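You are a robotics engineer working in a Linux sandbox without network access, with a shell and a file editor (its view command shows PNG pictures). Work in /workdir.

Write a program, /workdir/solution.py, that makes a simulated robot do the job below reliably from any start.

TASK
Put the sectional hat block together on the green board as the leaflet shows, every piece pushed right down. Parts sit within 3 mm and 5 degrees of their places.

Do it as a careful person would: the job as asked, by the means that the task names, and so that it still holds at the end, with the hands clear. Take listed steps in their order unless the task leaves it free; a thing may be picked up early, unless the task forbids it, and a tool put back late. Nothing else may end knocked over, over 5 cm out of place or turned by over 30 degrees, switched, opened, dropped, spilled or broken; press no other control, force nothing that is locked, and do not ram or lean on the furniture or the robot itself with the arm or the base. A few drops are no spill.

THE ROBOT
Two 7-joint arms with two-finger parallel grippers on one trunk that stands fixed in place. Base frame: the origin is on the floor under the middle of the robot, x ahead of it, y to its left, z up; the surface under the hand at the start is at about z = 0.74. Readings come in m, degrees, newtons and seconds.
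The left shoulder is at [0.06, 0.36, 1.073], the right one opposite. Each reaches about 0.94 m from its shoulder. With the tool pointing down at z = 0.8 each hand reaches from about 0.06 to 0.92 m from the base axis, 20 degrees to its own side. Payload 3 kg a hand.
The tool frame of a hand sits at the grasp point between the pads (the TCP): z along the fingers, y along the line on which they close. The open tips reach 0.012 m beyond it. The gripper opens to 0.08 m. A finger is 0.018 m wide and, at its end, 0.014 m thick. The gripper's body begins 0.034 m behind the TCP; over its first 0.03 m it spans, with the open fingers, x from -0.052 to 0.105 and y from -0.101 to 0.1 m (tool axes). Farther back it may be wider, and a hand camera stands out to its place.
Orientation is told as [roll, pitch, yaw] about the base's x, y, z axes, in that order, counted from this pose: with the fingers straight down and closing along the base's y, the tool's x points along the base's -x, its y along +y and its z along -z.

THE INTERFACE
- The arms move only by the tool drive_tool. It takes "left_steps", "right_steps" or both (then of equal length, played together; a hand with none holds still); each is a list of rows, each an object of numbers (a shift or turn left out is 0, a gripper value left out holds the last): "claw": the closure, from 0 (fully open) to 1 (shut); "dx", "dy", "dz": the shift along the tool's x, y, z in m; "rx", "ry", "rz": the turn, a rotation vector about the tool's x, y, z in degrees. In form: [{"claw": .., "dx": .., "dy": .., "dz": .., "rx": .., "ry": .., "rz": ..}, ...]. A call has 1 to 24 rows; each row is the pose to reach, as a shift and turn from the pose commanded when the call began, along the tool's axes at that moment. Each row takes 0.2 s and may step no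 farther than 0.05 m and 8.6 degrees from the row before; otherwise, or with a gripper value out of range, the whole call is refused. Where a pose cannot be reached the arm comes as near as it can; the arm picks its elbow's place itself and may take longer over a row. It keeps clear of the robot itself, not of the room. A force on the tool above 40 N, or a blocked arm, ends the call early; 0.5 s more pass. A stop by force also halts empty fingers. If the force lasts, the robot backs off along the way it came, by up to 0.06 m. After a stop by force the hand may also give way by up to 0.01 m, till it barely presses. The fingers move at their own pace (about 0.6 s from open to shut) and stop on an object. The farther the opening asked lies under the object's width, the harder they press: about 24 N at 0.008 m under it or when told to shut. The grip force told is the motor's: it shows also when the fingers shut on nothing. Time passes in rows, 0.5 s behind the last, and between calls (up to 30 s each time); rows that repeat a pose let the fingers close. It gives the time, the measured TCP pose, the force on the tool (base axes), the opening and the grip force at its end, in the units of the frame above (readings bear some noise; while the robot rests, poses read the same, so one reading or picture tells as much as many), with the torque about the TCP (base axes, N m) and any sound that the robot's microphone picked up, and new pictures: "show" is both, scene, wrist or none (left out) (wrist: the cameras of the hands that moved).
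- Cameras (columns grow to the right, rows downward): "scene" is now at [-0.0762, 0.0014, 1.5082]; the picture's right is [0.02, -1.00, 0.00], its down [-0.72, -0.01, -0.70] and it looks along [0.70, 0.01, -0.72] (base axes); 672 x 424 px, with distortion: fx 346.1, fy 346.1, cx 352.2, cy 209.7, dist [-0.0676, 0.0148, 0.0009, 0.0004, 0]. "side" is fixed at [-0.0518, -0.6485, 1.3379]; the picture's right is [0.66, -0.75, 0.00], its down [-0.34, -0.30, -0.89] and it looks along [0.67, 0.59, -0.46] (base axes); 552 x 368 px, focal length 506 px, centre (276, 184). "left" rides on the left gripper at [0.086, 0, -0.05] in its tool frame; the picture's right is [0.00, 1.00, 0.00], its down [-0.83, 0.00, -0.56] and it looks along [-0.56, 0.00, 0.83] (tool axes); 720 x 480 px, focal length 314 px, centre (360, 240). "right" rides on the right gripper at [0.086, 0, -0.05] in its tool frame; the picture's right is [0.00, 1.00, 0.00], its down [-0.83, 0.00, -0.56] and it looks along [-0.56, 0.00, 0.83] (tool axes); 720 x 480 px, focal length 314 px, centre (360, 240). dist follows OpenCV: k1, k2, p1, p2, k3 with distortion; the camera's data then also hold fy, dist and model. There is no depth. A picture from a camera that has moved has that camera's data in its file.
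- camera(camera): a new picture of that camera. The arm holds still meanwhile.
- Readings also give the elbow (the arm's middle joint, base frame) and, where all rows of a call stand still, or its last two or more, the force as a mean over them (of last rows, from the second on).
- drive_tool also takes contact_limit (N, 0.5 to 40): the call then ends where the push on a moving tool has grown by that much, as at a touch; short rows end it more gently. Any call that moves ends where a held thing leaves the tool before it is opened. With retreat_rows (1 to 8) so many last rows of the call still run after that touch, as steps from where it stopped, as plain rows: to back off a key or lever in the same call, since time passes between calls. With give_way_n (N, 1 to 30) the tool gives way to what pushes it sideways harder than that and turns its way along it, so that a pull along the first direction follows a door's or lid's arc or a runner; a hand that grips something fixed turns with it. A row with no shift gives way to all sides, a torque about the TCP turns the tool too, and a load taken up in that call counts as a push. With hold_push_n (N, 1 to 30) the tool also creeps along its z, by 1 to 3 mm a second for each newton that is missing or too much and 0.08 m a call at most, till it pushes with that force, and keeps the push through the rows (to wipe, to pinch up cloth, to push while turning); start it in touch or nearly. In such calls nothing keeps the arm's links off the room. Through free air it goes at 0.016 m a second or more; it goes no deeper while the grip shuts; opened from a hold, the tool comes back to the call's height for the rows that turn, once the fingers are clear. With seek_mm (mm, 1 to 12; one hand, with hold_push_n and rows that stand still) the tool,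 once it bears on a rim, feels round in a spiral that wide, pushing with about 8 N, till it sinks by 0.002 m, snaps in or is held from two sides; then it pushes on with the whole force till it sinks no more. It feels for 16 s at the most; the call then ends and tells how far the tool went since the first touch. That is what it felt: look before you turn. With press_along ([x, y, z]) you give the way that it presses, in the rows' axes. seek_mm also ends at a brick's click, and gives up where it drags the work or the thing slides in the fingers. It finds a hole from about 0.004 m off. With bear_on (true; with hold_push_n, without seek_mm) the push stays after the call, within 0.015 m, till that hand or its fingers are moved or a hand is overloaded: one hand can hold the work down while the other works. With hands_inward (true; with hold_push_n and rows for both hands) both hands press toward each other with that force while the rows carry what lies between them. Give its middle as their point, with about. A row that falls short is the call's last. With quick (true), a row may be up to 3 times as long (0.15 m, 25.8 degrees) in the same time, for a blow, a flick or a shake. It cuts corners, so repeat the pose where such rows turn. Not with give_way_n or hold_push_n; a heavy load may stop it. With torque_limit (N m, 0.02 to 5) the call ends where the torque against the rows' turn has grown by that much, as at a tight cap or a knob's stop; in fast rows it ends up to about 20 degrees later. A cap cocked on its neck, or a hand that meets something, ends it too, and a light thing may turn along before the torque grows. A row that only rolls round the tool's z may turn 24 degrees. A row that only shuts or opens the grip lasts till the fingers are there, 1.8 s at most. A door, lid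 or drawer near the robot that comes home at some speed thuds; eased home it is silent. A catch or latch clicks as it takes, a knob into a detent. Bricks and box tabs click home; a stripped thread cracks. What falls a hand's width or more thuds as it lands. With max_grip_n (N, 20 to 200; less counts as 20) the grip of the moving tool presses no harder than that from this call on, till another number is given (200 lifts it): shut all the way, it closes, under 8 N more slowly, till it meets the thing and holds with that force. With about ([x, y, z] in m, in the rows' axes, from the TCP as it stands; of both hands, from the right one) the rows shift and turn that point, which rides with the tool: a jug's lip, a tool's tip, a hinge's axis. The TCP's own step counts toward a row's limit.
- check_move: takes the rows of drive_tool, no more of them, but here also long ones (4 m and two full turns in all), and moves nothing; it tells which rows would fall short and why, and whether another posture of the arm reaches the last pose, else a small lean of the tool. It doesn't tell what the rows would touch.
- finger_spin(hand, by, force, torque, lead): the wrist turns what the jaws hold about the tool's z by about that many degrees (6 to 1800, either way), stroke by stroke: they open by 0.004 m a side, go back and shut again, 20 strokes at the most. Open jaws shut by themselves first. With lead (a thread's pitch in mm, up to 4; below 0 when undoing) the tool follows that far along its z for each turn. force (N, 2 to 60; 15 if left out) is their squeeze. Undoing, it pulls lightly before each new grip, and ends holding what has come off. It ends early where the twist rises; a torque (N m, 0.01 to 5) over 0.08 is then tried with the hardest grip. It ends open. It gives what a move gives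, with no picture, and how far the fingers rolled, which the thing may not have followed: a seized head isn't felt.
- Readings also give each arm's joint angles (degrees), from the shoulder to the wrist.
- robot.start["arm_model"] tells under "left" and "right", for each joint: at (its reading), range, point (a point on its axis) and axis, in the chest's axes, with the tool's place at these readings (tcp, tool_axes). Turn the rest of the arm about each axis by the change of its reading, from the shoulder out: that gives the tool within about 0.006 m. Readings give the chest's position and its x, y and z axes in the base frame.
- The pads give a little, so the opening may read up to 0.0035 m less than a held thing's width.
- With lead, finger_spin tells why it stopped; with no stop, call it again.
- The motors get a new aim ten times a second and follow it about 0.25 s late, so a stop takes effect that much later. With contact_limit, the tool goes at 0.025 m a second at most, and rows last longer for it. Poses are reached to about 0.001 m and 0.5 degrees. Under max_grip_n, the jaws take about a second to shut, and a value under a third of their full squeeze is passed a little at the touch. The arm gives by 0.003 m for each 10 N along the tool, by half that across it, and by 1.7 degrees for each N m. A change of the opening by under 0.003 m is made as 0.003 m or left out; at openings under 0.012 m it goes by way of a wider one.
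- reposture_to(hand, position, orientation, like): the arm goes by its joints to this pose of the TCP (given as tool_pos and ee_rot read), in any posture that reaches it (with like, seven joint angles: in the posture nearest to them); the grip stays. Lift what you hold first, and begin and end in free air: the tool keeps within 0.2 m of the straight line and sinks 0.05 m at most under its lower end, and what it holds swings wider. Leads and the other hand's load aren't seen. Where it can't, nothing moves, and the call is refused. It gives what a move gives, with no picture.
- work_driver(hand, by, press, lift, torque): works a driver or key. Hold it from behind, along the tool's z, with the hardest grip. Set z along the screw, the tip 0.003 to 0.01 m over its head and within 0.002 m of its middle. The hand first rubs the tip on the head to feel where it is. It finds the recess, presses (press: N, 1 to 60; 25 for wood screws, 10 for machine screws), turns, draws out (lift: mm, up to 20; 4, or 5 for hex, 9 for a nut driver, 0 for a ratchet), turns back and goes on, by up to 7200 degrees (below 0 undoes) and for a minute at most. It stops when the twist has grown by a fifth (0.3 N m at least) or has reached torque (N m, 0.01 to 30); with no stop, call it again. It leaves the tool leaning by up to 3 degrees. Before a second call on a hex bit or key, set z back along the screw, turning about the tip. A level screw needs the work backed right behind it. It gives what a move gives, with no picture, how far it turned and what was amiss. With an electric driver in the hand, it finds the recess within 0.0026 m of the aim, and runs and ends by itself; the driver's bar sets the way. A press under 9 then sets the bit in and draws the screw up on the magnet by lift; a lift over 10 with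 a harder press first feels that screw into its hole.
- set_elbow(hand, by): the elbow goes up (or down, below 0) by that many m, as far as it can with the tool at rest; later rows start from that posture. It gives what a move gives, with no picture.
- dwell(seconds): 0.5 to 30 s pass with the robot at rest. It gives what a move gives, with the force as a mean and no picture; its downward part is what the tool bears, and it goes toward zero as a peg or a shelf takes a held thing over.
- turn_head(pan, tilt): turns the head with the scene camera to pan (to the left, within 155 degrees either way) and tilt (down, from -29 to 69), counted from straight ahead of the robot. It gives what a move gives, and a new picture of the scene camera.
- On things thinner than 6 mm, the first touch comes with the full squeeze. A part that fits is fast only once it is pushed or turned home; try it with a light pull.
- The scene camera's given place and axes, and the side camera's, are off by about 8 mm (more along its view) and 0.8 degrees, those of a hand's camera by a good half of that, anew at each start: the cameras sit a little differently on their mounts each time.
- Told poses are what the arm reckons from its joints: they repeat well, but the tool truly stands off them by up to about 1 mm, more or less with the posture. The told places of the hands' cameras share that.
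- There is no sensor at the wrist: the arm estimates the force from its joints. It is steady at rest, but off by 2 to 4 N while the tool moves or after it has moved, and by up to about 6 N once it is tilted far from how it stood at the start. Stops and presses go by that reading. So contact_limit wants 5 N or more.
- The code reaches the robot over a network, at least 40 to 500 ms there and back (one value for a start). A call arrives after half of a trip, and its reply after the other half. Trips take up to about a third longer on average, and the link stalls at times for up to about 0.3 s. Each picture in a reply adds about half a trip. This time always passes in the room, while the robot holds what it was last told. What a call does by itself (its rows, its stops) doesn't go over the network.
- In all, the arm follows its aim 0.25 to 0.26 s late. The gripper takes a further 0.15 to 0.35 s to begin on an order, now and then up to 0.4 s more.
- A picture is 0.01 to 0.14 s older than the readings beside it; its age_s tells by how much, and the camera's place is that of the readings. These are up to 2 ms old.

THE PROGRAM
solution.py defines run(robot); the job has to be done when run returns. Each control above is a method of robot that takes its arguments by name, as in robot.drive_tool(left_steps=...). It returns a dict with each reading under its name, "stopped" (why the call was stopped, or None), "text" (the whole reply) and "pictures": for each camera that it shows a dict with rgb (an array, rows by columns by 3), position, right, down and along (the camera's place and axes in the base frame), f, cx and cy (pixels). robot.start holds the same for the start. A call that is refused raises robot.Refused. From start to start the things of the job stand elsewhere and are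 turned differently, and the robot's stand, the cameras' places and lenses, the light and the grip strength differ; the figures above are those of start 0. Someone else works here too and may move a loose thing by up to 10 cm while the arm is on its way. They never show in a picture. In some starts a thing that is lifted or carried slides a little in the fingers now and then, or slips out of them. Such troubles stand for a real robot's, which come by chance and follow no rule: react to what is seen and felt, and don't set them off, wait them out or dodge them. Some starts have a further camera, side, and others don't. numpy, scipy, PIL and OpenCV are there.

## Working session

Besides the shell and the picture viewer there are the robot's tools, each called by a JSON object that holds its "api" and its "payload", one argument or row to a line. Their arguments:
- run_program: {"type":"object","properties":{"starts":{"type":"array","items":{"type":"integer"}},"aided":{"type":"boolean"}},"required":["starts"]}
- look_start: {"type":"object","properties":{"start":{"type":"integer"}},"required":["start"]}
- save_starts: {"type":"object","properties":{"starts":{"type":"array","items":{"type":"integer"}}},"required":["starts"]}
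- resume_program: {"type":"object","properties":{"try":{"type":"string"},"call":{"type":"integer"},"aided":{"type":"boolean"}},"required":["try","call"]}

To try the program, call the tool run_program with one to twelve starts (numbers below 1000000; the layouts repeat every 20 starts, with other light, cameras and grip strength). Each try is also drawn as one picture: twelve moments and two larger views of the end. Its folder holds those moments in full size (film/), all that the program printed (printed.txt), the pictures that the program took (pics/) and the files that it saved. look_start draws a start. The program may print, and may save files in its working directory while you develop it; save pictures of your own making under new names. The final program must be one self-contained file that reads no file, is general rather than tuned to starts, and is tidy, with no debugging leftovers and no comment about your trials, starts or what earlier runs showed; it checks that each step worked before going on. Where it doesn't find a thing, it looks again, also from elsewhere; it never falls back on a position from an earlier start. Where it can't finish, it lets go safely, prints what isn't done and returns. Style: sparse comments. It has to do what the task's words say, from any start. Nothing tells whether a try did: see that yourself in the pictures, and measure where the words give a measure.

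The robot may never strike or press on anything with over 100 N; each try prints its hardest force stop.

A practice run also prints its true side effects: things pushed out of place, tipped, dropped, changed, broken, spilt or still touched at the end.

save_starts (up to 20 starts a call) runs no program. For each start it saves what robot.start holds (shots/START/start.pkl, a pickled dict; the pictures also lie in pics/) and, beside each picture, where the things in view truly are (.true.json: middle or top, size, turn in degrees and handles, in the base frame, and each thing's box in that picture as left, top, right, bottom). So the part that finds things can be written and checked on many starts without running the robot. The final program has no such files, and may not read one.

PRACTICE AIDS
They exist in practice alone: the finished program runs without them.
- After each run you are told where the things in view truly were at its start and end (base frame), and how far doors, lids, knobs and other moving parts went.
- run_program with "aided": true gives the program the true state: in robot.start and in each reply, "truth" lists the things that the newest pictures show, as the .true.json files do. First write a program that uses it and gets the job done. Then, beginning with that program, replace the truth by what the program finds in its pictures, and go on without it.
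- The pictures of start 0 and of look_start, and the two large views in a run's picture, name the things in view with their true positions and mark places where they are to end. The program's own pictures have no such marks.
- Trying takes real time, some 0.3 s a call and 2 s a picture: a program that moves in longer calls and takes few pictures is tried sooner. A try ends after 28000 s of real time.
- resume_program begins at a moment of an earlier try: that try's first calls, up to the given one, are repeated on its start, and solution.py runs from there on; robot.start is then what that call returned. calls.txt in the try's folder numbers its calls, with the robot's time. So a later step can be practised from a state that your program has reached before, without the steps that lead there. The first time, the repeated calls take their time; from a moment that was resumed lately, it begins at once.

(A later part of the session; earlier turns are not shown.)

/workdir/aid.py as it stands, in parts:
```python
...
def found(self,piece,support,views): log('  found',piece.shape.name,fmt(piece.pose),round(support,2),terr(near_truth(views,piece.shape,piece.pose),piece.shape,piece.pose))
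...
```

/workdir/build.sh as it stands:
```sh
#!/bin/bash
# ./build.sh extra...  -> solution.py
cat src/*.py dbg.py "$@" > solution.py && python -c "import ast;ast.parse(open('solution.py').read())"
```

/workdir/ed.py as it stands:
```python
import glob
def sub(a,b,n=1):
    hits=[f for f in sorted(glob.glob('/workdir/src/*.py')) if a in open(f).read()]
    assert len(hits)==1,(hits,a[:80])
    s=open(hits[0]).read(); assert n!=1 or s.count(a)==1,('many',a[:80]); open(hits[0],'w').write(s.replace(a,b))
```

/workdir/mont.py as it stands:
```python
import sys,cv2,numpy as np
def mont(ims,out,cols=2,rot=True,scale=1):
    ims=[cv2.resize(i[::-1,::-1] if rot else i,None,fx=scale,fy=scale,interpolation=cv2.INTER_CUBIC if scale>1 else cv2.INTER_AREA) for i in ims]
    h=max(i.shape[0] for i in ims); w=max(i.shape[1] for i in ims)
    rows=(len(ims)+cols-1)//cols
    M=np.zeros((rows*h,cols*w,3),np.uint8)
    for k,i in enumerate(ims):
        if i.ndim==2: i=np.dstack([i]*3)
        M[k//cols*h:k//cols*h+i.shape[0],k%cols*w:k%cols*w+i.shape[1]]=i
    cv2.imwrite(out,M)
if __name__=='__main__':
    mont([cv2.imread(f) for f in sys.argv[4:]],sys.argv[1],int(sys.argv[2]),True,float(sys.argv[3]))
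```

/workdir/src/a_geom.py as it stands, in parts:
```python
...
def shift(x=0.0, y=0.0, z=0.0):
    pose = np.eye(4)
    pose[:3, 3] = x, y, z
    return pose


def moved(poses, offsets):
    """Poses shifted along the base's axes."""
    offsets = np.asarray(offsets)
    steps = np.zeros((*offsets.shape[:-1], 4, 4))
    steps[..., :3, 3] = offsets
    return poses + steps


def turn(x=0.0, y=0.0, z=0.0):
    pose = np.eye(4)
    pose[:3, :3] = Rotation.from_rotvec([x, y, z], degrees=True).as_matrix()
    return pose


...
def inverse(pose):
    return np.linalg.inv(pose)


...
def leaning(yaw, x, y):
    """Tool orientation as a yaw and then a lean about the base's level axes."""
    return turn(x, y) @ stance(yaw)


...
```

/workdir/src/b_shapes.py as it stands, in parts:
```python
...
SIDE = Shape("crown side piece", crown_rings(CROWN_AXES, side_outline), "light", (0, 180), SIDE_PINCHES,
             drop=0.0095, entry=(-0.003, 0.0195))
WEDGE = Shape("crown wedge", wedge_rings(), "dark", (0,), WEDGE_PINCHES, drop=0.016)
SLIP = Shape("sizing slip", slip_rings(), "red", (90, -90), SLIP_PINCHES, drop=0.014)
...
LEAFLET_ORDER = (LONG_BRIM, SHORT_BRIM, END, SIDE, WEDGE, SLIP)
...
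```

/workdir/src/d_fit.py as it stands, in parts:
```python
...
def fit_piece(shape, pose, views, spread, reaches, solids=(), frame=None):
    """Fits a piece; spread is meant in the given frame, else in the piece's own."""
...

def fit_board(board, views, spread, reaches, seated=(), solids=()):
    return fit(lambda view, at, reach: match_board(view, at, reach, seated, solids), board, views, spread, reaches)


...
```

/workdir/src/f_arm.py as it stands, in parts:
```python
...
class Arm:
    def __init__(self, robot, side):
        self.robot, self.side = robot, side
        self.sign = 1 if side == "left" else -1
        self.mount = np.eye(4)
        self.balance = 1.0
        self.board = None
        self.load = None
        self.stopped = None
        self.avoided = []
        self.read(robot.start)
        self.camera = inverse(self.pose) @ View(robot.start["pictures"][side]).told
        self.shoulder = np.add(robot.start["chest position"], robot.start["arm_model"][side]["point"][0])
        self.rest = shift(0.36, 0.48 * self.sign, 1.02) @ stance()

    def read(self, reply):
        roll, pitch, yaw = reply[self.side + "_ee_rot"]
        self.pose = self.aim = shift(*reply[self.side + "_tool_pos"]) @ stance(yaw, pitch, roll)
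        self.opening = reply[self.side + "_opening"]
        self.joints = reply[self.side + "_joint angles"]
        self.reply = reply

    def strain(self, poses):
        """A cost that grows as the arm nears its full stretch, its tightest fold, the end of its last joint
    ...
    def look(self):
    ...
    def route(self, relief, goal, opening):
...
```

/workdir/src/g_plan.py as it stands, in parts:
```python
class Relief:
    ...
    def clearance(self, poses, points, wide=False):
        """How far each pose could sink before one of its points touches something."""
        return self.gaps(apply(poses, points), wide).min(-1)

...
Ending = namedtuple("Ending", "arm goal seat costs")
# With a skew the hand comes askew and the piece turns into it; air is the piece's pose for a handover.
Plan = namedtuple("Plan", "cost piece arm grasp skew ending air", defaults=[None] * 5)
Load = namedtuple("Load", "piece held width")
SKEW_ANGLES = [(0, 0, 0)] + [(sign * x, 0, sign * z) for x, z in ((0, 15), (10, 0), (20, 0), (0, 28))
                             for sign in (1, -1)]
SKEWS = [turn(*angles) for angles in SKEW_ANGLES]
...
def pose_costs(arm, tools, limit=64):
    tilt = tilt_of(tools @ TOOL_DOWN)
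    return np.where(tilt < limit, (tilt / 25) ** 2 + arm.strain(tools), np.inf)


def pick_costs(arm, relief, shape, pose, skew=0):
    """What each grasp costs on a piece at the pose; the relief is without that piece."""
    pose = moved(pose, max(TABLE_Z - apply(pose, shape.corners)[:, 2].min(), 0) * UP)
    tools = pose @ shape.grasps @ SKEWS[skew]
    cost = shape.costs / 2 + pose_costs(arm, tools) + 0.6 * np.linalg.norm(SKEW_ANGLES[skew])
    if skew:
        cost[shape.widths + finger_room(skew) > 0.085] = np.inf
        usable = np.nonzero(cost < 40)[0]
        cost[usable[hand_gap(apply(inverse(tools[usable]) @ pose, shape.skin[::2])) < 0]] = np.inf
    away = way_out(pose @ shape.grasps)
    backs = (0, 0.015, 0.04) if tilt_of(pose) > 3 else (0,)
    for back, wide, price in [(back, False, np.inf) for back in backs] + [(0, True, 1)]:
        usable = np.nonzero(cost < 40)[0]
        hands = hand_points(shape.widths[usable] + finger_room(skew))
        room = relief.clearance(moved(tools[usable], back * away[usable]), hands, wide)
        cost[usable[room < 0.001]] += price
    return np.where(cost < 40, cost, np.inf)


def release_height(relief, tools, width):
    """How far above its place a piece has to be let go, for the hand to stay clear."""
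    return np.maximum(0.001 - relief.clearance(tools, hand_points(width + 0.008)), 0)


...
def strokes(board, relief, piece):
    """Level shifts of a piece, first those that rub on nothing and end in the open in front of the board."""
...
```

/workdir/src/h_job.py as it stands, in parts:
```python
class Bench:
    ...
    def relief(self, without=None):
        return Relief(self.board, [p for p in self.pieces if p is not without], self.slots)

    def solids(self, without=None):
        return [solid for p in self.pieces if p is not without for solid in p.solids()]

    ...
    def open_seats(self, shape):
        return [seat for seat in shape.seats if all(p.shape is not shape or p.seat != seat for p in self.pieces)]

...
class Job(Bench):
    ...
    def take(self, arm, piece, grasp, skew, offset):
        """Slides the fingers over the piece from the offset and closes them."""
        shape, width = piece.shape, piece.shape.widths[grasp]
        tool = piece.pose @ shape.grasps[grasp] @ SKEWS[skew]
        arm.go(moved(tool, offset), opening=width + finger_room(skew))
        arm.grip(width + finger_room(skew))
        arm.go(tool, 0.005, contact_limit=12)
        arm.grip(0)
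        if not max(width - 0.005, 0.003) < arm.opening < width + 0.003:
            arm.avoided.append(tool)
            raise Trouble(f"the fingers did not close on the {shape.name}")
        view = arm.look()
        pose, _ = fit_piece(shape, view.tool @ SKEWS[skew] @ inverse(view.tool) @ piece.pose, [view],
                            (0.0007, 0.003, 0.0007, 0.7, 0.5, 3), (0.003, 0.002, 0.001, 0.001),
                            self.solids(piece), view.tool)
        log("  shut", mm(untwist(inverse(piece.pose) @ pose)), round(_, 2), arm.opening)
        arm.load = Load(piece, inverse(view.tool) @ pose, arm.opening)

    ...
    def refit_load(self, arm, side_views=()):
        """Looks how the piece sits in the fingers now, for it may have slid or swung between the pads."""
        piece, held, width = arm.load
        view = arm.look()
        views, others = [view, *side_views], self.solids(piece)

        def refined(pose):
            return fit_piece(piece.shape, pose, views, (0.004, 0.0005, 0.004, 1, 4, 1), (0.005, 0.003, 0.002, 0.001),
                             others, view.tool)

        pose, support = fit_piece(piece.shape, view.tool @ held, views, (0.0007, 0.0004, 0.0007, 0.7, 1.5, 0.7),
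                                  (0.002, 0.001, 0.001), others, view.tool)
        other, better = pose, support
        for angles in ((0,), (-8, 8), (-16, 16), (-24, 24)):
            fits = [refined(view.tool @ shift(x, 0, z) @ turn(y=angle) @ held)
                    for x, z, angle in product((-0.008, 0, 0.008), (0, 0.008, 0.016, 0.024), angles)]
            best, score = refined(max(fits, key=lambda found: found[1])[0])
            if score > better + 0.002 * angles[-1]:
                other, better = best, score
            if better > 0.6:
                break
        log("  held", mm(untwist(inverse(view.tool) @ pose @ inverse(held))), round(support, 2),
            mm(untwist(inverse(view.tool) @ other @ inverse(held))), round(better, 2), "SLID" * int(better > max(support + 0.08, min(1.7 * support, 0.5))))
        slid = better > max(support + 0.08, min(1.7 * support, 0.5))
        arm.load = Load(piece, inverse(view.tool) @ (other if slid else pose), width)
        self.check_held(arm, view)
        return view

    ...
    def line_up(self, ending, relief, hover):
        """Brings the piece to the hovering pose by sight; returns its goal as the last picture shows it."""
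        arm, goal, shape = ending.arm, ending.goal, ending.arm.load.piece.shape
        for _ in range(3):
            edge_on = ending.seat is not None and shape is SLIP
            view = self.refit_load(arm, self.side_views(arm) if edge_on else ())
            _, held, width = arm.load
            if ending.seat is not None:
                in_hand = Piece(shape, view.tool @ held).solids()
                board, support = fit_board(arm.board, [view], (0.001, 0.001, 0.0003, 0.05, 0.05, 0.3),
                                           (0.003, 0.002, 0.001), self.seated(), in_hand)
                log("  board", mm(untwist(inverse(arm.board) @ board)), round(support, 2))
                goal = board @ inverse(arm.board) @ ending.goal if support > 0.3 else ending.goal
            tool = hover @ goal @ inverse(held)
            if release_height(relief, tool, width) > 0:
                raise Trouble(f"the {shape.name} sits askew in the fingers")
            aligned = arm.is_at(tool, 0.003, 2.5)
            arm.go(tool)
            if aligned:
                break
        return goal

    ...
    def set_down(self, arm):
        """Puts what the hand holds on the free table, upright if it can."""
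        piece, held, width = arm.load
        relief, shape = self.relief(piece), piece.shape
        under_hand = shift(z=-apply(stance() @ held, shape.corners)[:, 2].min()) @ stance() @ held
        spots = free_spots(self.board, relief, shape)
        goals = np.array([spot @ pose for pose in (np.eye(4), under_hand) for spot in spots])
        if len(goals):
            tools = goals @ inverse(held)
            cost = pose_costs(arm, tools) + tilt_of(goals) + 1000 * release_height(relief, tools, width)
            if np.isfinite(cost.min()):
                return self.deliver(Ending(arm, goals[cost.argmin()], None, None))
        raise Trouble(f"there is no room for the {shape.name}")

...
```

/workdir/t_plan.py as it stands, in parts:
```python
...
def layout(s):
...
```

```bash
cd /workdir && for x in "039_start113 227" "043_start132 375" "043_start133 293" "051_start152 286" "051_start152 310" "051_start153 294" "051_start156 175"; do set -- $x; echo "# $x"; grep -A14 "^\[$2\] == " runs/$1/log.txt | grep -E "shut|held|TROUBLE|INJECT|down|found" | head -4 | cut -c1-140; done; echo; grep -B8 -A8 "^\[163\]   held" runs/051_start156/log.txt | cut -c1-150
```

```text
# 039_start113 227
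[237]   shut [-10.5, -0.2, 2.5, -0.1, 9.4, -1.7] 0.32 0.0515
[241]   held [0.7, -0.1, 0.8, 0.3, -0.5, 0.5] 0.42 [0.1, -0.0, 1.5, 4.9, -0.4, 2.0] 0.9 SLID
[243]   held [-0.1, -0.0, 0.0, 0.0, 0.2, 0.1] 0.88 [-0.1, -0.0, 0.0, 0.0, 0.2, 0.2] 0.88 
[259]   shut [0.4, 0.1, -0.4, 0.1, 0.2, -0.0] 0.89 0.0515
# 043_start132 375
[385]   shut [0.2, -15.2, 1.3, -10.0, -0.1, -1.2] 0.16 0.0467
[388] INJECT crown wedge (716.5 -129.9 839.2) yaw 9.7 tilt -3.5 -1.3
[391] TROUBLE the crown wedge slipped out of the fingers 
[415]   found crown wedge (741.3 -160.8 761.6) yaw -121.9 tilt -20.0 -67.8 0.6 none
# 043_start133 293
[303]   shut [-19.1, 0.5, 5.1, 0.1, 19.9, -1.2] 0.22 0.0531
[308]   held [-0.4, 0.4, 0.5, -0.5, -0.3, 0.2] 0.18 [-2.1, 0.0, -0.1, -6.2, 0.2, 0.9] 0.67 SLID
[310]   held [-0.0, -0.1, 0.0, -0.0, 0.0, 0.0] 0.64 [-0.0, -0.1, 0.0, -0.0, 0.0, 0.0] 0.64 
[312]   down early 0.0 [1.0, -0.1, -0.0, -0.1, -0.1, 0.2] F [-4.3, -1.1, 2.9] open 51.0 t 626
# 051_start152 286
[296]   shut [-0.2, 12.1, 1.0, 9.9, 0.1, -0.2] 0.21 0.0469
[297]    stop: stopped in row 2 (right hand): the held thing left the tool; the commanded pose is now the measured one
[298] TROUBLE the crown wedge slipped out of the fingers 
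[310]   found crown wedge (776.3 -423.8 739.5) yaw 31.1 tilt -0.0 -0.0 0.83 none
# 051_start152 310
[320]   shut [0.2, -12.0, 1.2, -9.9, -0.1, -0.0] 0.2 0.0469
[324]   held [0.1, -0.0, 0.7, -0.3, 0.3, 0.3] 0.3 [-0.6, -0.5, 1.9, -5.0, 0.3, -0.8] 0.8 SLID
[326]   held [-0.0, -0.0, -0.0, -0.1, -0.0, -0.1] 0.77 [-0.0, -0.0, -0.0, -0.1, -0.0, -0.1] 0.77 
[328]   down early 16.8 [0.1, -0.3, 16.7, -0.1, 0.0, 0.0] F [1.8, 0.5, -1.0] open 45.5 t 642
# 051_start153 294
[305]   shut [-19.8, 0.9, 6.2, 0.2, 19.9, -2.1] 0.2 0.0517
[311]   held [-0.1, 0.6, 0.1, -0.2, 0.2, 0.3] 0.28 [-2.0, 0.7, -0.6, -5.3, -0.1, 0.7] 0.75 SLID
[313]   held [0.0, -0.0, 0.0, -0.0, 0.0, -0.0] 0.72 [0.0, -0.0, 0.0, -0.1, 0.0, -0.0] 0.72 
[315]   down early 0.0 [-0.1, -0.1, -0.1, 0.1, -0.1, -0.2] F [0.5, 0.1, 0.1] open 50.8 t 572
# 051_start156 175
[185]   shut [3.2, -1.0, 0.2, 0.6, -8.1, 1.7] 0.25 0.042
[188]   held [-0.1, 0.3, 1.0, -0.3, -2.1, 0.3] 0.46 [-0.6, 0.6, 2.5, -1.5, -1.1, -0.3] 0.58 SLID
[190]   down early 0.0 [-0.6, 0.5, 0.7, 0.5, 0.2, -0.1] F [1.4, 2.0, 3.8] open 40.3 t 400
[209]   shut [0.1, 0.0, -0.2, 0.1, -0.0, -0.1] 0.77 0.0577

[143]   inspect [-0.6, -0.4, -0.0, 0.0, -0.0, -0.1] 0.72
[143] == short brim piece seat -90 right cost 0.2 G [12, 0, 16] ax 0 tool [180, 0, -6] skew 0  from (590.5 199.5 739.8) yaw 90.0 tilt -0.0 0.0
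[145]    short: left hand out of reach, approached as far as the arm can: row 1
[148]    short: right hand out of reach, approached as far as the arm can: row 1
[150]   pre [0.8, -0.2, -0.0, -0.0, -0.0, 0.0] 0.75
[152]   pre [0.8, -0.3, 0.1, 0.0, 0.0, -0.0] 0.7
[157]   shut [-0.2, -0.2, 0.2, 0.0, -0.1, -0.2] 0.58 0.0412
[162]    short: right hand out of reach, approached as far as the arm can: row 1
[163]   held [-0.3, -0.0, 0.2, 0.1, -0.2, -0.2] 0.07 [-8.3, 0.4, 2.2, -0.2, 7.0, 0.3] 0.14 
[163]   board [0.0, 0.2, -0.1, 0.0, 0.0, -0.0] 0.64
[164]    stop: stopped in row 1 (right hand): the held thing left the tool; the commanded pose is now the measured one
[164]    go failed: at [592.0, -194.0, 816.0] [-0.0, 0.0, 6.0] goal [592.0, -193.0, 816.0] [-0.0, 0.0, 6.0] strain 0.0 0.0 [30.4, 28.2, -13.1, 120.8, 
[164] TROUBLE the short brim piece slipped out of the fingers 
[175]   found short brim piece (576.7 -188.9 775.3) yaw -93.2 tilt -1.8 32.0 0.7 none
[175] == short brim piece seat -90 right cost 8.3 G [11, 10, 16] ax 0 tool [7, 31, 13] skew 3  from (576.7 -188.9 775.3) yaw -93.2 tilt -1.8 32.0
[178]   pre [0.2, 0.2, 0.3, 0.2, 0.0, 0.1] 0.74
[180]   pre [0.4, -0.1, 0.3, 0.0, -0.1, 0.1] 0.67
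```

```bash
cd /workdir && PYTHONPATH=. python - <<'E'
from ed import sub
sub('''        view = arm.look()
        pose, _ = fit_piece(shape, view.tool @ SKEWS[skew] @ inverse(view.tool) @ piece.pose, [view],
                            (0.0007, 0.003, 0.0007, 0.7, 0.5, 3), (0.003, 0.002, 0.001, 0.001),
                            self.solids(piece), view.tool)
''','''        view, arm.skew = arm.look(), np.array(SKEW_ANGLES[skew])
        pose, _ = fit_held(shape, piece.pose, [view], (0.0007, 0.003, 0.0007, 0.7, 0.5, 3),
                           (0.003, 0.002, 0.001, 0.001), self.solids(piece), arm.skew)
''')
sub('''        pose, support = fit_piece(piece.shape, view.tool @ held, views, (0.0007, 0.0004, 0.0007, 0.7, 1.5, 0.7),
                                  (0.002, 0.001, 0.001), others, view.tool)
''','''        pose, support = fit_held(piece.shape, view.tool @ held, views, (0.0007, 0.0004, 0.0007, 0.7, 1.5, 0.7),
                                 (0.002, 0.001, 0.001), others, arm.skew)
''')
sub('''def fit_board(''','''def fit_held(shape, pose, views, spread, reaches, solids, skew):
    """Fits a piece in the hand that took the first view; if taken askew, it may have turned by any part of that."""
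    tool, steps = views[0].tool, int(np.linalg.norm(skew) / 3)
    turns = [tool @ turn(*angles) @ inverse(tool) for angles in np.linspace(-skew, skew, 2 * steps + 1)]
    fits = [fit_piece(shape, about @ pose, views, spread, reaches, solids, tool) for about in turns]
    return max(fits, key=lambda found: found[1])


def fit_board(''')
sub('''        self.load = None
        self.stopped = None
''','''        self.load = None
        self.skew = np.zeros(3)
        self.stopped = None
''')
sub('''pose_costs(arm, tools) + 0.6 * np.linalg.norm(SKEW_ANGLES[skew])
    if skew:
''','''pose_costs(arm, tools)
    if skew:
        cost += 6 + 0.6 * np.linalg.norm(SKEW_ANGLES[skew])
''')
sub('''# With a skew the hand comes askew and the piece turns into it; air''','''# With a skew the hand comes askew to a piece that it cannot take square; air''')
sub('''            if release_height(relief, tool, width) > 0:
                raise''','''            early = release_height(relief, goal @ inverse(held), width)
            if release_height(relief, tool, width) > 0 or ending.seat is not None and early > shape.drop + 0.003:
                raise''')
E
grep -n "def line_up" -A28 src/h_job.py; grep -h "down early" runs/0{39,40,43,50,51}_start*/log.txt | awk '{print $4}' | sort -n | awk '{a[int($1)]++} END{for(k=0;k<30;k++) if(a[k]) printf "%d:%d ",k,a[k]}'
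```

```text
289:    def line_up(self, ending, relief, hover):
290-        """Brings the piece to the hovering pose by sight; returns its goal as the last picture shows it."""
291-        arm, goal, shape = ending.arm, ending.goal, ending.arm.load.piece.shape
292-        for _ in range(3):
293-            edge_on = ending.seat is not None and shape is SLIP
294-            view = self.refit_load(arm, self.side_views(arm) if edge_on else ())
295-            _, held, width = arm.load
296-            if ending.seat is not None:
297-                in_hand = Piece(shape, view.tool @ held).solids()
298-                board, support = fit_board(arm.board, [view], (0.001, 0.001, 0.0003, 0.05, 0.05, 0.3),
299-                                           (0.003, 0.002, 0.001), self.seated(), in_hand)
300-                log("  board", mm(untwist(inverse(arm.board) @ board)), round(support, 2))
301-                goal = board @ inverse(arm.board) @ ending.goal if support > 0.3 else ending.goal
302-            tool = hover @ goal @ inverse(held)
303-            early = release_height(relief, goal @ inverse(held), width)
304-            if release_height(relief, tool, width) > 0 or ending.seat is not None and early > shape.drop + 0.003:
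305-                raise Trouble(f"the {shape.name} sits askew in the fingers")
306-            aligned = arm.is_at(tool, 0.003, 2.5)
307-            arm.go(tool)
308-            if aligned:
309-                break
310-        return goal
311-
312-    def lower(self, ending, relief, goal, hover, attempt):
313-        """Lowers the piece into its place; tells whether it went down."""
314-        arm, shape, grip = ending.arm, ending.arm.load.piece.shape, inverse(ending.arm.load.held)
315-        early = release_height(relief, goal @ grip, arm.load.width)
316-        if shape is SLIP and ending.seat is not None:
317-            ways = sorted((slip_way(goal, rock, early, 0.5 * attempt) for rock in (-1, 1)),
0:245 1:16 2:4 3:10 4:7 5:6 6:2 7:2 8:6 9:5 10:2 11:23 12:33 13:5 14:16 15:17 16:3 22:2 23:2 25:2 
```

```bash
cd /workdir && grep -E "^\[(30[5-9]|31[0-3])\]" runs/051_start154/log.txt | cut -c1-170; grep -E "^(31[0-9]|32[0-9]) " runs/051_start154/joints.txt | cut -c1-110;  grep -E "^\[(32[2-9]|3[3-5][0-9])\]" runs/051_start154/log.txt | grep -v short: | cut -c1-170
```

```text
[305]   pre [0.0, -0.1, 0.0, -0.0, -0.0, 0.0] 0.86
[307]   pre [-0.0, 0.1, -0.1, -0.0, -0.0, 0.0] 0.91
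[312]   shut [0.2, -0.0, -0.2, 0.0, 0.2, 0.1] 0.91 0.0052
310 drive r [428, -519, 821] [0, 0, -12] [-6, 9, -16, 155, 8, 17, -18] el [183, -395, 1374]
311 drive r [428, -519, 821] [0, 0, -12] [-6, 9, -16, 156, 7, 16, -17] el [183, -395, 1374]
313 drive r [428, -519, 870] [0, 0, -12] [-5, -1, -19, 156, -2, 25, -10] el [128, -392, 1391]
314 drive r [262, -520, 842] [0, 0, -11] [-95, -72, 92, 174, 90, 72, -77] el [170, -67, 1167]
315 set_e r [263, -520, 842] [0, 0, -11] [-96, -65, 90, 174, 87, 65, -77] el [169, -83, 1206]
316 drive r [266, -511, 836] [0, 0, -11] [-94, -68, 93, 174, 90, 68, -76] el [161, -71, 1187]
317 set_e r [267, -511, 836] [0, 0, -11] [-94, -62, 91, 174, 88, 61, -75] el [161, -88, 1223]
318 drive r [270, -505, 837] [0, 0, -11] [-92, -67, 92, 174, 89, 67, -74] el [154, -72, 1194]
319 set_e r [270, -505, 837] [0, 0, -11] [-92, -62, 91, 174, 87, 62, -74] el [154, -83, 1218]
320 drive r [274, -499, 836] [0, 0, -11] [-90, -68, 93, 174, 90, 68, -72] el [145, -66, 1186]
321 set_e r [274, -499, 836] [0, 0, -11] [-91, -62, 91, 174, 87, 62, -72] el [146, -81, 1218]
322 drive r [289, -473, 837] [0, 0, 2] [-84, -70, 93, 174, 90, 70, -79] el [110, -56, 1180]
323 set_e r [289, -474, 837] [0, 0, 2] [-84, -62, 91, 174, 87, 63, -79] el [113, -72, 1218]
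324 drive r [290, -474, 850] [0, 1, 2] [-83, -83, 92, 174, 91, 83, -78] el [103, -38, 1110]
325 drive r [289, -474, 921] [0, 0, 2] [-83, -93, 76, 173, 76, 94, -78] el [101, -36, 1078]
326 drive r [383, -295, 837] [0, 0, 7] [-62, -78, 95, 161, 91, 77, -49] el [-15, -48, 1134]
327 set_e r [383, -295, 837] [0, 0, 7] [-56, -10, 76, 167, 33, 18, -18] el [107, -286, 1388]
328 drive r [373, -81, 833] [0, 0, 90] [-85, -13, 132, 152, 26, 21, -67] el [110, -232, 1369]
329 set_e r [373, -81, 834] [0, 0, 90] [-120, -8, 163, 153, 6, 19, -52] el [142, -265, 1375]
[330]   held [-0.2, 0.0, 0.1, 0.4, 0.1, -0.2] 0.92 [-0.2, 0.0, 0.1, 0.4, 0.1, -0.2] 0.92 
[350]   found sizing slip (372.4 -83.6 740.3) yaw 0.2 tilt -0.0 0.0 0.77 none
[352]   wedge aside 0.3 0.61
[352] == sizing slip seat -90 left cost 3.6 G [0, 0, 76] ax 0 tool [-90, 0, 0] skew 0  from (372.4 -83.6 740.3) yaw 0.2 tilt -0.0 0.0
[356]   pre [-1.4, 0.1, 0.0, 0.0, -0.0, 0.2] 0.92
[358]   pre [-1.6, -0.2, -0.1, 0.0, -0.0, 0.3] 0.9
```

```bash
cd /workdir && cat dev.py | head -40; cat t_plan.py | head -30
```

```text
import glob,pickle,time,json
exec(''.join(open(f).read() for f in sorted(glob.glob('/workdir/src/*.py'))))
exec(open('/workdir/dbg.py').read())
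from mont import mont
def load_view(run,s):
    base=s['file'][:-4]
    j=json.load(open(base+'.json'));j['rgb']=cv2.imread(base+'.png')[...,::-1]
    v=View(j,s['mount'],s.get('balance',1.0));v.tool=s['tool'];v.truth=s['truth'];v.meta=s
    for c in finger_corners(s['opening']): v.solids.append((hull_planes(c+0.0015*np.sign(c-c.mean(0))),v.tool))
    v.fingers=finger_mask(v,s['opening'])
    return v
def finger_mask(v,o):
    M=np.zeros(v.rgb.shape[:2],np.uint8)
    for c in finger_corners(o):
        cv2.fillConvexPoly(M,cv2.convexHull(v.project(apply(v.tool,c+.003*np.sign(c-c.mean(0)))).round().astype(np.int32)),1)
    return M
def shots(run):
    S=pickle.load(open(run+'/shots.pkl','rb'))
    F=[f for f in glob.glob(run+'/pics/*.png') if f.endswith(('left.png','right.png')) and '/000_' not in f]
    F.sort(key=lambda f:int(f.split('/')[-1].split('_')[0]))
    for s,f in zip(S,F[len(F)-len(S):] if len(F)>len(S) else F): s['file']=f
    S=[s for s in S if 'file' in s]
    if 'balance' not in S[0]:
        for side in ('left','right'):
            b=[q['board'] for q in S if q['side']==side and q['board'] is not None]
            if not b: continue
            bal=table_tint([load_view(0,s) for s in S if s['side']==side and s['tag']=='find_board'],b[0])
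            for s in S:
                if s['side']==side: s['balance']=bal
    return S
def R(n,st='*'): return glob.glob('/workdir/runs/%03d_start%s'%(n,st))[0]
def log(*a): print(*a)
def draw(view,items,scale=2,gamma=0.8):
    im=(255*np.clip(view.rgb[...,::-1]/255,0,1)**gamma).astype(np.uint8)
    im=cv2.resize(im,None,fx=scale,fy=scale,interpolation=cv2.INTER_CUBIC)
    for shape,pose in items:
        if shape is None: P=apply(pose,LINE_POINTS)
        elif isinstance(shape,np.ndarray): P=apply(pose,shape)
        else: P=apply(pose,shape.points[vis(shape,apply(inverse(pose),view.pose[:3,3]))])
        for u in (view.project(P)+.5)*scale-.5:
exec(open('dev.py').read())
import sys
BO={0:(.69,.02),3:(.69,.02),7:(.69,.02),12:(.69,.02),13:(.69,.02),1:(.59,-.03),4:(.59,-.03),2:(.64,-.13),10:(.64,-.13),5:(.59,-.08),14:(.59,-.08),16:(.59,-.08),6:(.64,.07),8:(.59,.02),9:(.69,.07),11:(.69,-.03),17:(.69,-.03),15:(.74,.02),18:(.64,.02),19:(.69,-.08)}
class Rob: pass
def layout(s):
    r=Rob();r.start=pickle.load(open(f'shots/{s}/start.pkl','rb'))
    job=Job(r);job.board=flat_pose(BO[s][0]+.002,BO[s][1],.758,0)
    for a in job.arms:a.board=job.board
    T={}
    for f in glob.glob(f'shots/{s}/pics/*.true.json'):
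        j=json.load(open(f)); j=j if isinstance(j,list) else j.get('things',j)
        for t in j:
            if t['name'] in SH: T[(t['name'],tuple(t['centre']))]=t
    job.pieces=[Piece(SH[t['name']],truth_pose(t)) for t in T.values()]
    job.slots=[p.pose for p in job.loose(SLIP)]
    return job
if __name__=='__main__' and sys.argv[0]=='t_plan.py':
 for s in map(int,sys.argv[1:]):
    job=layout(s)
    t0=time.time();out=[]
    for shape in LEAFLET_ORDER:
        while job.open_seats(shape):
            try: plan=job.plan(shape)
            except Trouble as e:
                print(s,'FAIL',e)
                job.pieces=[p for p in job.pieces if p.shape is not shape]+[Piece(shape,seat_pose(job.board,shape,q),q) for q in shape.seats];continue
            e=plan.ending;G=shape.grasps[plan.grasp]
            early=release_height(job.relief(plan.piece),e.goal@G,shape.widths[plan.grasp])
            out.append('%s%.0f'%('' if e.seat is not None else 'D',plan.cost)+('k' if plan.skew else '')+('(y%d z%d p%d e%d)'%(G[1,3]*1e3,G[2,3]*1e3,tilt_of(G@TOOL_DOWN),early*1e3) if plan.cost>5.5 and shape is not WEDGE else ''))
            plan.piece.pose,plan.piece.seat=e.goal,e.seat
```

```bash
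cd /workdir && PYTHONPATH=. python - <<'E'
from ed import sub
sub('''        return stops, (steps * harm).sum(1) + 0.02 * np.minimum(self.strain(poses), 100).mean(1)
''','''        strain = np.minimum(self.strain(poses), 100)
        return stops, (steps * harm).sum(1) + 0.02 * strain.mean(1) + PEAK * strain.max(1)
''')
E
cat > t63.py <<'E'
import sys
exec(open('t_plan.py').read())
for s in map(int,sys.argv[1:]):
    job=layout(s);out=[];plans=[]
    for shape in LEAFLET_ORDER:
        while job.open_seats(shape):
            plan=job.plan(shape)
            if np.isinf(plan.cost):
                plans.append('inf');plan.piece.pose=moved(plan.piece.pose,strokes(job.board,job.relief(plan.piece),plan.piece)[0]);continue
            e=plan.ending;G=shape.grasps[plan.grasp]@SKEWS[plan.skew];arm=plan.arm
            plans.append('%s%.0f%s'%('' if e.seat is not None else 'D',plan.cost,'k' if plan.skew else ''))
            if plan.air is None:
                arm.pose=arm.aim=plan.piece.pose@G;arm.opening=shape.widths[plan.grasp];arm.load=Load(plan.piece,inverse(G),arm.opening)
                rel=job.relief(plan.piece);goal=shift(z=max(-rel.clearance(e.goal,shape.skin),.075*(shape in(SIDE,WEDGE,SLIP) and e.seat is not None))+.018)@e.goal@G
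                r=[]
                for PEAK in (0,.02):
                    st=arm.route(rel,goal,None);P=np.array([shift(*x[:3])@leaning(*x[3:]) for x in st]);r.append((arm.strain(P).max(),np.linalg.norm(np.diff(st[:,:2],axis=0),axis=1).sum()))
                if r[0][0]>6: out.append('%s %.0f/%.2f->%.0f/%.2f'%(shape.name[:9],*r[0],*r[1]))
                arm.load=None
            plan.piece.pose,plan.piece.seat=e.goal,e.seat
    print(s,' '.join(plans),'|',out,flush=True)
E
(python t63.py 0 1 2 3 4 5 6 7 8 9 > tmp/a.txt 2>&1 &) ; python t63.py 10 11 12 13 14 15 16 17 18 19 > tmp/b.txt 2>&1; sleep 20; cat tmp/a.txt tmp/b.txt
```

```text
0 0 5 0 2 0 0 0 D5 0 4 4 5 | []
1 0 5 0 1 0 0 0 4 4 4 4 | []
2 0 5 0 3 0 0 0 D6 0 4 4 4 | []
3 0 5 0 1 0 0 0 0 16k 4 5 | []
4 0 5 0 1 2 0 1 D5 0 5 4 4 | []
5 0 5 0 1 0 0 D5 0 D5 0 D9 4 4 4 | []
6 0 5 0 1 0 0 0 0 4 4 5 | []
7 0 5 0 0 0 0 0 0 4 4 5 | []
8 0 5 0 1 0 0 0 D5 0 4 4 4 | []
9 1 5 0 1 0 0 2 D5 0 4 5 7 | []
10 0 5 0 0 0 0 0 D5 0 16k 4 4 | []
11 0 5 0 3 0 0 0 D5 0 D9 4 4 4 | []
12 0 5 0 2 0 0 0 1 D12 4 4 5 | []
13 1 5 0 2 1 0 D5 0 19k D9 4 4 5 | []
14 0 5 0 1 0 0 0 1 4 4 4 | ['sizing sl inf/0.74->0/0.49', 'sizing sl 7/0.56->0/0.48']
15 0 7 0 3 0 0 0 D7 2 4 4 8 | []
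16 0 5 0 0 1 inf 0 0 D5 0 4 4 4 | []
17 0 5 0 3 0 0 0 D5 0 4 4 4 | []
18 0 5 0 0 0 0 0 0 9 4 4 | []
19 0 6 0 2 0 0 0 0 4 4 4 | []
```

```bash
cd /workdir && PYTHONPATH=. python - <<'E'
from ed import sub
sub('''0.02 * strain.mean(1) + PEAK * strain.max(1)''','''0.02 * (strain.mean(1) + strain.max(1))''')
E
python strip.py && ./build.sh aid.py
```

```text
undefined set()
unused set() set()
1879 lines; longest 120
```

{"api": "run_program", "payload": {
  "starts": [163,170,173,174]
}}

```text
start 163: the program ran to its end; ended at 860 s after 463 calls; force stops 0; side effects: none; picture: runs/052_start163/film.png
truly, at the start (base frame, m): long brim piece middle [0.69, 0.22, 0.752], turned 0.0 degrees; short brim piece middle [0.69, 0.3, 0.752], turned 90.0 degrees; crown end piece middle [0.6, -0.159, 0.777], turned 129.0 degrees; crown side piece middle [0.75, -0.198, 0.777], turned -85.0 degrees; sizing slip middle [0.52, -0.385, 0.782], turned -67.0 degrees; long brim piece middle [0.69, 0.38, 0.752], turned 0.0 degrees; short brim piece middle [0.673, 0.469, 0.752], turned 94.0 degrees; crown end piece middle [0.621, -0.289, 0.777], turned -80.0 degrees; crown side piece middle [0.755, -0.279, 0.777], turned 30.0 degrees; sizing slip middle [0.534, -0.418, 0.782], turned -67.0 degrees; crown wedge middle [0.766, -0.42, 0.777], turned 93.0 degrees; slip holder middle [0.527, -0.401, 0.751], turned -67.0 degrees; leaflet middle [0.925, 0.208, 0.873], turned -85.0 degrees; gilt press button middle [0.77, 0.555, 0.747], turned -90.0 degrees; leaflet middle [0.926, -0.27, 0.873], turned 90.0 degrees
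truly, at the end (base frame, m): long brim piece middle [0.606, 0.02, 0.77], turned 90.0 degrees; short brim piece middle [0.692, 0.117, 0.77], turned 90.0 degrees; crown end piece middle [0.693, -0.039, 0.795], turned -90.0 degrees; crown side piece middle [0.739, 0.02, 0.795], turned -90.0 degrees; sizing slip middle [0.69, -0.006, 0.795], turned -90.0 degrees; long brim piece middle [0.777, 0.02, 0.77], turned -90.0 degrees; short brim piece middle [0.692, -0.077, 0.77], turned -90.0 degrees; crown end piece middle [0.691, 0.079, 0.795], turned 90.0 degrees; crown side piece middle [0.645, 0.021, 0.795], turned 90.0 degrees; sizing slip middle [0.69, 0.047, 0.795], turned 90.0 degrees; crown wedge middle [0.693, 0.02, 0.795], turned 90.0 degrees; slip holder middle [0.527, -0.401, 0.751], turned -67.0 degrees; yellow felt flower middle [0.605, 0.58, 0.746], turned -67.0 degrees; red felt flower middle [0.605, 0.665, 0.746], turned -90.0 degrees; blue felt flower middle [0.69, 0.58, 0.746], turned -21.0 degrees
truly, parts that move: iron heat dial turns from 0 (shut) to 270 (open) degrees: 0 at the start, 0 to 0 on the way, 0 at the end
Looking again: the long brim piece slipped out of the fingers.
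Looking again: the short brim piece is no longer in its place.
Looking again: the crown wedge sits askew in the fingers.
The hat block is together.

start 170: the program ran to its end; ended at 901 s after 407 calls; force stops 0; side effects: none; picture: runs/052_start170/film.png
truly, at the start (base frame, m): long brim piece middle [0.648, 0.064, 0.752], turned 1.0 degrees; short brim piece middle [0.64, 0.15, 0.752], turned 90.0 degrees; crown end piece middle [0.533, -0.335, 0.777], turned -80.0 degrees; crown side piece middle [0.719, -0.349, 0.777], turned -103.0 degrees; sizing slip middle [0.502, -0.526, 0.782], turned -68.0 degrees; long brim piece middle [0.609, 0.243, 0.752], turned 2.0 degrees; short brim piece middle [0.586, 0.334, 0.752], turned -88.0 degrees; crown end piece middle [0.629, -0.427, 0.777], turned -86.0 degrees; crown side piece middle [0.68, -0.507, 0.777], turned -69.0 degrees; sizing slip middle [0.515, -0.559, 0.782], turned -68.0 degrees; crown wedge middle [0.716, -0.596, 0.777], turned 87.0 degrees; leaflet middle [0.888, 0.031, 0.873], turned -91.0 degrees; slip holder middle [0.509, -0.542, 0.751], turned -68.0 degrees
truly, at the end (base frame, m): long brim piece middle [0.556, -0.13, 0.77], turned 90.0 degrees; short brim piece middle [0.642, -0.227, 0.77], turned -90.0 degrees; crown end piece middle [0.642, -0.189, 0.795], turned -90.0 degrees; crown side piece middle [0.689, -0.13, 0.795], turned -90.0 degrees; sizing slip middle [0.643, -0.157, 0.795], turned -90.0 degrees; long brim piece middle [0.727, -0.13, 0.77], turned -90.0 degrees; short brim piece middle [0.642, -0.033, 0.77], turned 90.0 degrees; crown end piece middle [0.642, -0.071, 0.795], turned 90.0 degrees; crown side piece middle [0.595, -0.131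, 0.795], turned 90.0 degrees; sizing slip middle [0.642, -0.103, 0.795], turned 90.0 degrees; crown wedge middle [0.642, -0.13, 0.795], turned 90.0 degrees; slip holder middle [0.509, -0.542, 0.751], turned -68.0 degrees; red felt flower middle [0.555, 0.515, 0.746], turned -90.0 degrees; yellow felt flower middle [0.555, 0.43, 0.746], turned -67.0 degrees; pink felt flower middle [0.64, 0.515, 0.746], turned -44.0 degrees; blue felt flower middle [0.64, 0.43, 0.746], turned -21.0 degrees
truly, parts that move: iron heat dial turns from 0 (shut) to 270 (open) degrees: 0 at the start, 0 to 0 on the way, 0 at the end
Looking again: the short brim piece is no longer in its place.
The hat block is together.

start 173: the program ran to its end; ended at 831 s after 429 calls; force stops 0; side effects: none; picture: runs/052_start173/film.png
truly, at the start (base frame, m): long brim piece middle [0.647, 0.215, 0.752], turned 4.0 degrees; short brim piece middle [0.69, 0.3, 0.752], turned 90.0 degrees; crown end piece middle [0.61, -0.18, 0.777], turned -89.0 degrees; crown side piece middle [0.771, -0.182, 0.777], turned -59.0 degrees; sizing slip middle [0.66, -0.376, 0.782], turned -117.0 degrees; long brim piece middle [0.69, 0.38, 0.752], turned 0.0 degrees; short brim piece middle [0.651, 0.478, 0.752], turned 81.0 degrees; crown end piece middle [0.625, -0.262, 0.777], turned 85.0 degrees; crown side piece middle [0.782, -0.423, 0.777], turned -15.0 degrees; sizing slip middle [0.644, -0.408, 0.782], turned -117.0 degrees; crown wedge middle [0.775, -0.275, 0.777], turned 26.0 degrees; slip holder middle [0.652, -0.392, 0.751], turned -117.0 degrees
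truly, at the end (base frame, m): long brim piece middle [0.606, 0.02, 0.77], turned 90.0 degrees; short brim piece middle [0.692, -0.077, 0.77], turned -90.0 degrees; crown end piece middle [0.693, 0.079, 0.795], turned 90.0 degrees; crown side piece middle [0.739, 0.021, 0.795], turned -90.0 degrees; sizing slip middle [0.69, 0.047, 0.795], turned 90.0 degrees; long brim piece middle [0.777, 0.02, 0.77], turned -90.0 degrees; short brim piece middle [0.692, 0.118, 0.77], turned 90.0 degrees; crown end piece middle [0.692, -0.039, 0.795], turned -90.0 degrees; crown side piece middle [0.645, 0.021, 0.795], turned 90.0 degrees; sizing slip middle [0.69, -0.006, 0.795], turned -90.0 degrees; crown wedge middle [0.692, 0.021, 0.795], turned 90.0 degrees; yellow felt flower middle [0.605, 0.58, 0.746], turned -67.0 degrees; slip holder middle [0.652, -0.392, 0.751], turned -117.0 degrees; red felt flower middle [0.605, 0.665, 0.746], turned -90.0 degrees; blue felt flower middle [0.69, 0.58, 0.746], turned -21.0 degrees
truly, parts that move: iron heat dial turns from 0 (shut) to 270 (open) degrees: 0 at the start, 0 to 0 on the way, 0 at the end
Looking again: the short brim piece is no longer in its place.
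The hat block is together.

start 174: the program ran to its end; ended at 662 s after 357 calls; force stops 0; side effects: none; picture: runs/052_start174/film.png
truly, at the start (base frame, m): long brim piece middle [0.571, 0.11, 0.752], turned 0.0 degrees; short brim piece middle [0.59, 0.2, 0.752], turned 90.0 degrees; crown end piece middle [0.537, -0.292, 0.777], turned -98.0 degrees; crown side piece middle [0.662, -0.263, 0.777], turned -88.0 degrees; sizing slip middle [0.435, -0.483, 0.782], turned -102.0 degrees; long brim piece middle [0.59, 0.28, 0.752], turned 0.0 degrees; short brim piece middle [0.553, 0.38, 0.752], turned -83.0 degrees; crown end piece middle [0.52, -0.401, 0.777], turned -91.0 degrees; crown side piece middle [0.588, -0.473, 0.777], turned -92.0 degrees; sizing slip middle [0.428, -0.518, 0.782], turned -102.0 degrees; crown wedge middle [0.643, -0.396, 0.777], turned 36.0 degrees; slip holder middle [0.431, -0.501, 0.751], turned -102.0 degrees; leaflet middle [0.847, 0.079, 0.873], turned -91.0 degrees
truly, at the end (base frame, m): long brim piece middle [0.506, -0.08, 0.77], turned 90.0 degrees; short brim piece middle [0.592, 0.017, 0.77], turned 90.0 degrees; crown end piece middle [0.592, -0.139, 0.795], turned -90.0 degrees; crown side piece middle [0.639, -0.081, 0.795], turned -90.0 degrees; sizing slip middle [0.593, -0.055, 0.795], turned 90.0 degrees; long brim piece middle [0.678, -0.08, 0.77], turned -90.0 degrees; short brim piece middle [0.592, -0.177, 0.77], turned -90.0 degrees; crown end piece middle [0.592, -0.021, 0.795], turned 90.0 degrees; crown side piece middle [0.545, -0.081, 0.795], turned 90.0 degrees; sizing slip middle [0.591, -0.107, 0.795], turned -90.0 degrees; crown wedge middle [0.591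, -0.081, 0.795], turned -90.0 degrees; slip holder middle [0.431, -0.501, 0.751], turned -102.0 degrees; yellow felt flower middle [0.505, 0.48, 0.746], turned -67.0 degrees; red felt flower middle [0.505, 0.565, 0.746], turned -90.0 degrees; blue felt flower middle [0.59, 0.48, 0.746], turned -21.0 degrees; pink felt flower middle [0.59, 0.565, 0.746], turned -44.0 degrees
The hat block is together.
```

```bash
cd /workdir && for s in 163 170 173; do echo "# $s"; grep -A16 "skew [1-9]" runs/052_start$s/log.txt | grep -E "==|shut|held|TROUBLE|down|found" | head -8 | cut -c1-150; done
```

```text
# 163
[302] == crown wedge seat 0 right cost 16.5 G [0, 0, 74] ax 1 tool [3, 0, -6] skew 3  from (765.9 -421.3 740.1) yaw -176.9 tilt -0.0 -0.0
[313]   shut [-0.1, 0.4, -0.0, 0.1, 0.2, -0.2] 0.66 0.0468
[317]   held [0.2, 0.1, -0.1, 0.1, -0.1, 0.0] 0.63 [0.5, 0.1, -0.0, -0.0, -0.5, 0.0] 0.65 
[317] TROUBLE the crown wedge sits askew in the fingers 
[321]   held [-0.2, -0.1, 0.1, 0.0, 0.3, 0.1] 0.69 [-0.2, -0.1, 0.1, 0.0, 0.3, 0.1] 0.69 
[338]   found crown wedge (471.7 20.3 739.7) yaw 30.1 tilt 0.0 -0.0 0.78 none
[338] == crown wedge seat 0 left cost 4.3 G [0, 0, 74] ax 1 tool [30, -3, 5] skew 0  from (471.7 20.3 739.7) yaw 30.1 tilt 0.0 -0.0
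[348]   shut [0.6, -0.4, -0.0, -0.0, -0.0, 0.3] 0.64 0.0452
# 170
# 173
[272] == crown side piece seat 180 right cost 18.9 G [2, 0, 62] ax 0 tool [-16, -2, -6] skew 5  from (779.6 -425.7 740.1) yaw 74.3 tilt -0.0 0.0
[283]   shut [-8.2, -1.8, 3.5, -0.2, 7.4, -1.8] 0.69 0.0524
[290]   held [-0.4, 0.4, 0.0, 8.9, -0.6, 0.4] 0.21 [14.1, 0.2, 17.4, -0.6, -19.9, 0.0] 0.3 
[292]   held [-0.3, 0.1, 0.0, -0.2, -0.2, -0.0] 0.21 [-0.4, 0.7, 5.4, 0.3, 2.0, -0.3] 0.7 SLID
[294]   held [0.0, 0.0, 0.1, 0.0, -0.1, -0.0] 0.7 [0.0, 0.0, 0.1, 0.0, -0.1, -0.0] 0.7 
[296]   down early 0.0 [0.0, -0.3, -0.3, -0.0, -0.1, 0.1] F [0.2, -0.8, 1.4] open 49.6 t 570
[305] == crown wedge seat None right cost 9.4 G [0, 0, 57] ax 0 tool [26, 0, 0] skew 0  from (774.9 -276.9 739.9) yaw -64.3 tilt 0.0 -0.0
```

```bash
cd /workdir && rm -rf src_v8 && cp -r src src_v8 && python strip.py && cp solution.py final_v3.py && sed -i 's/^SEED=2/SEED=3/' inject.py && ./build.sh aid.py inject.py
```

```text
undefined set()
unused set() set()
1879 lines; longest 120
```

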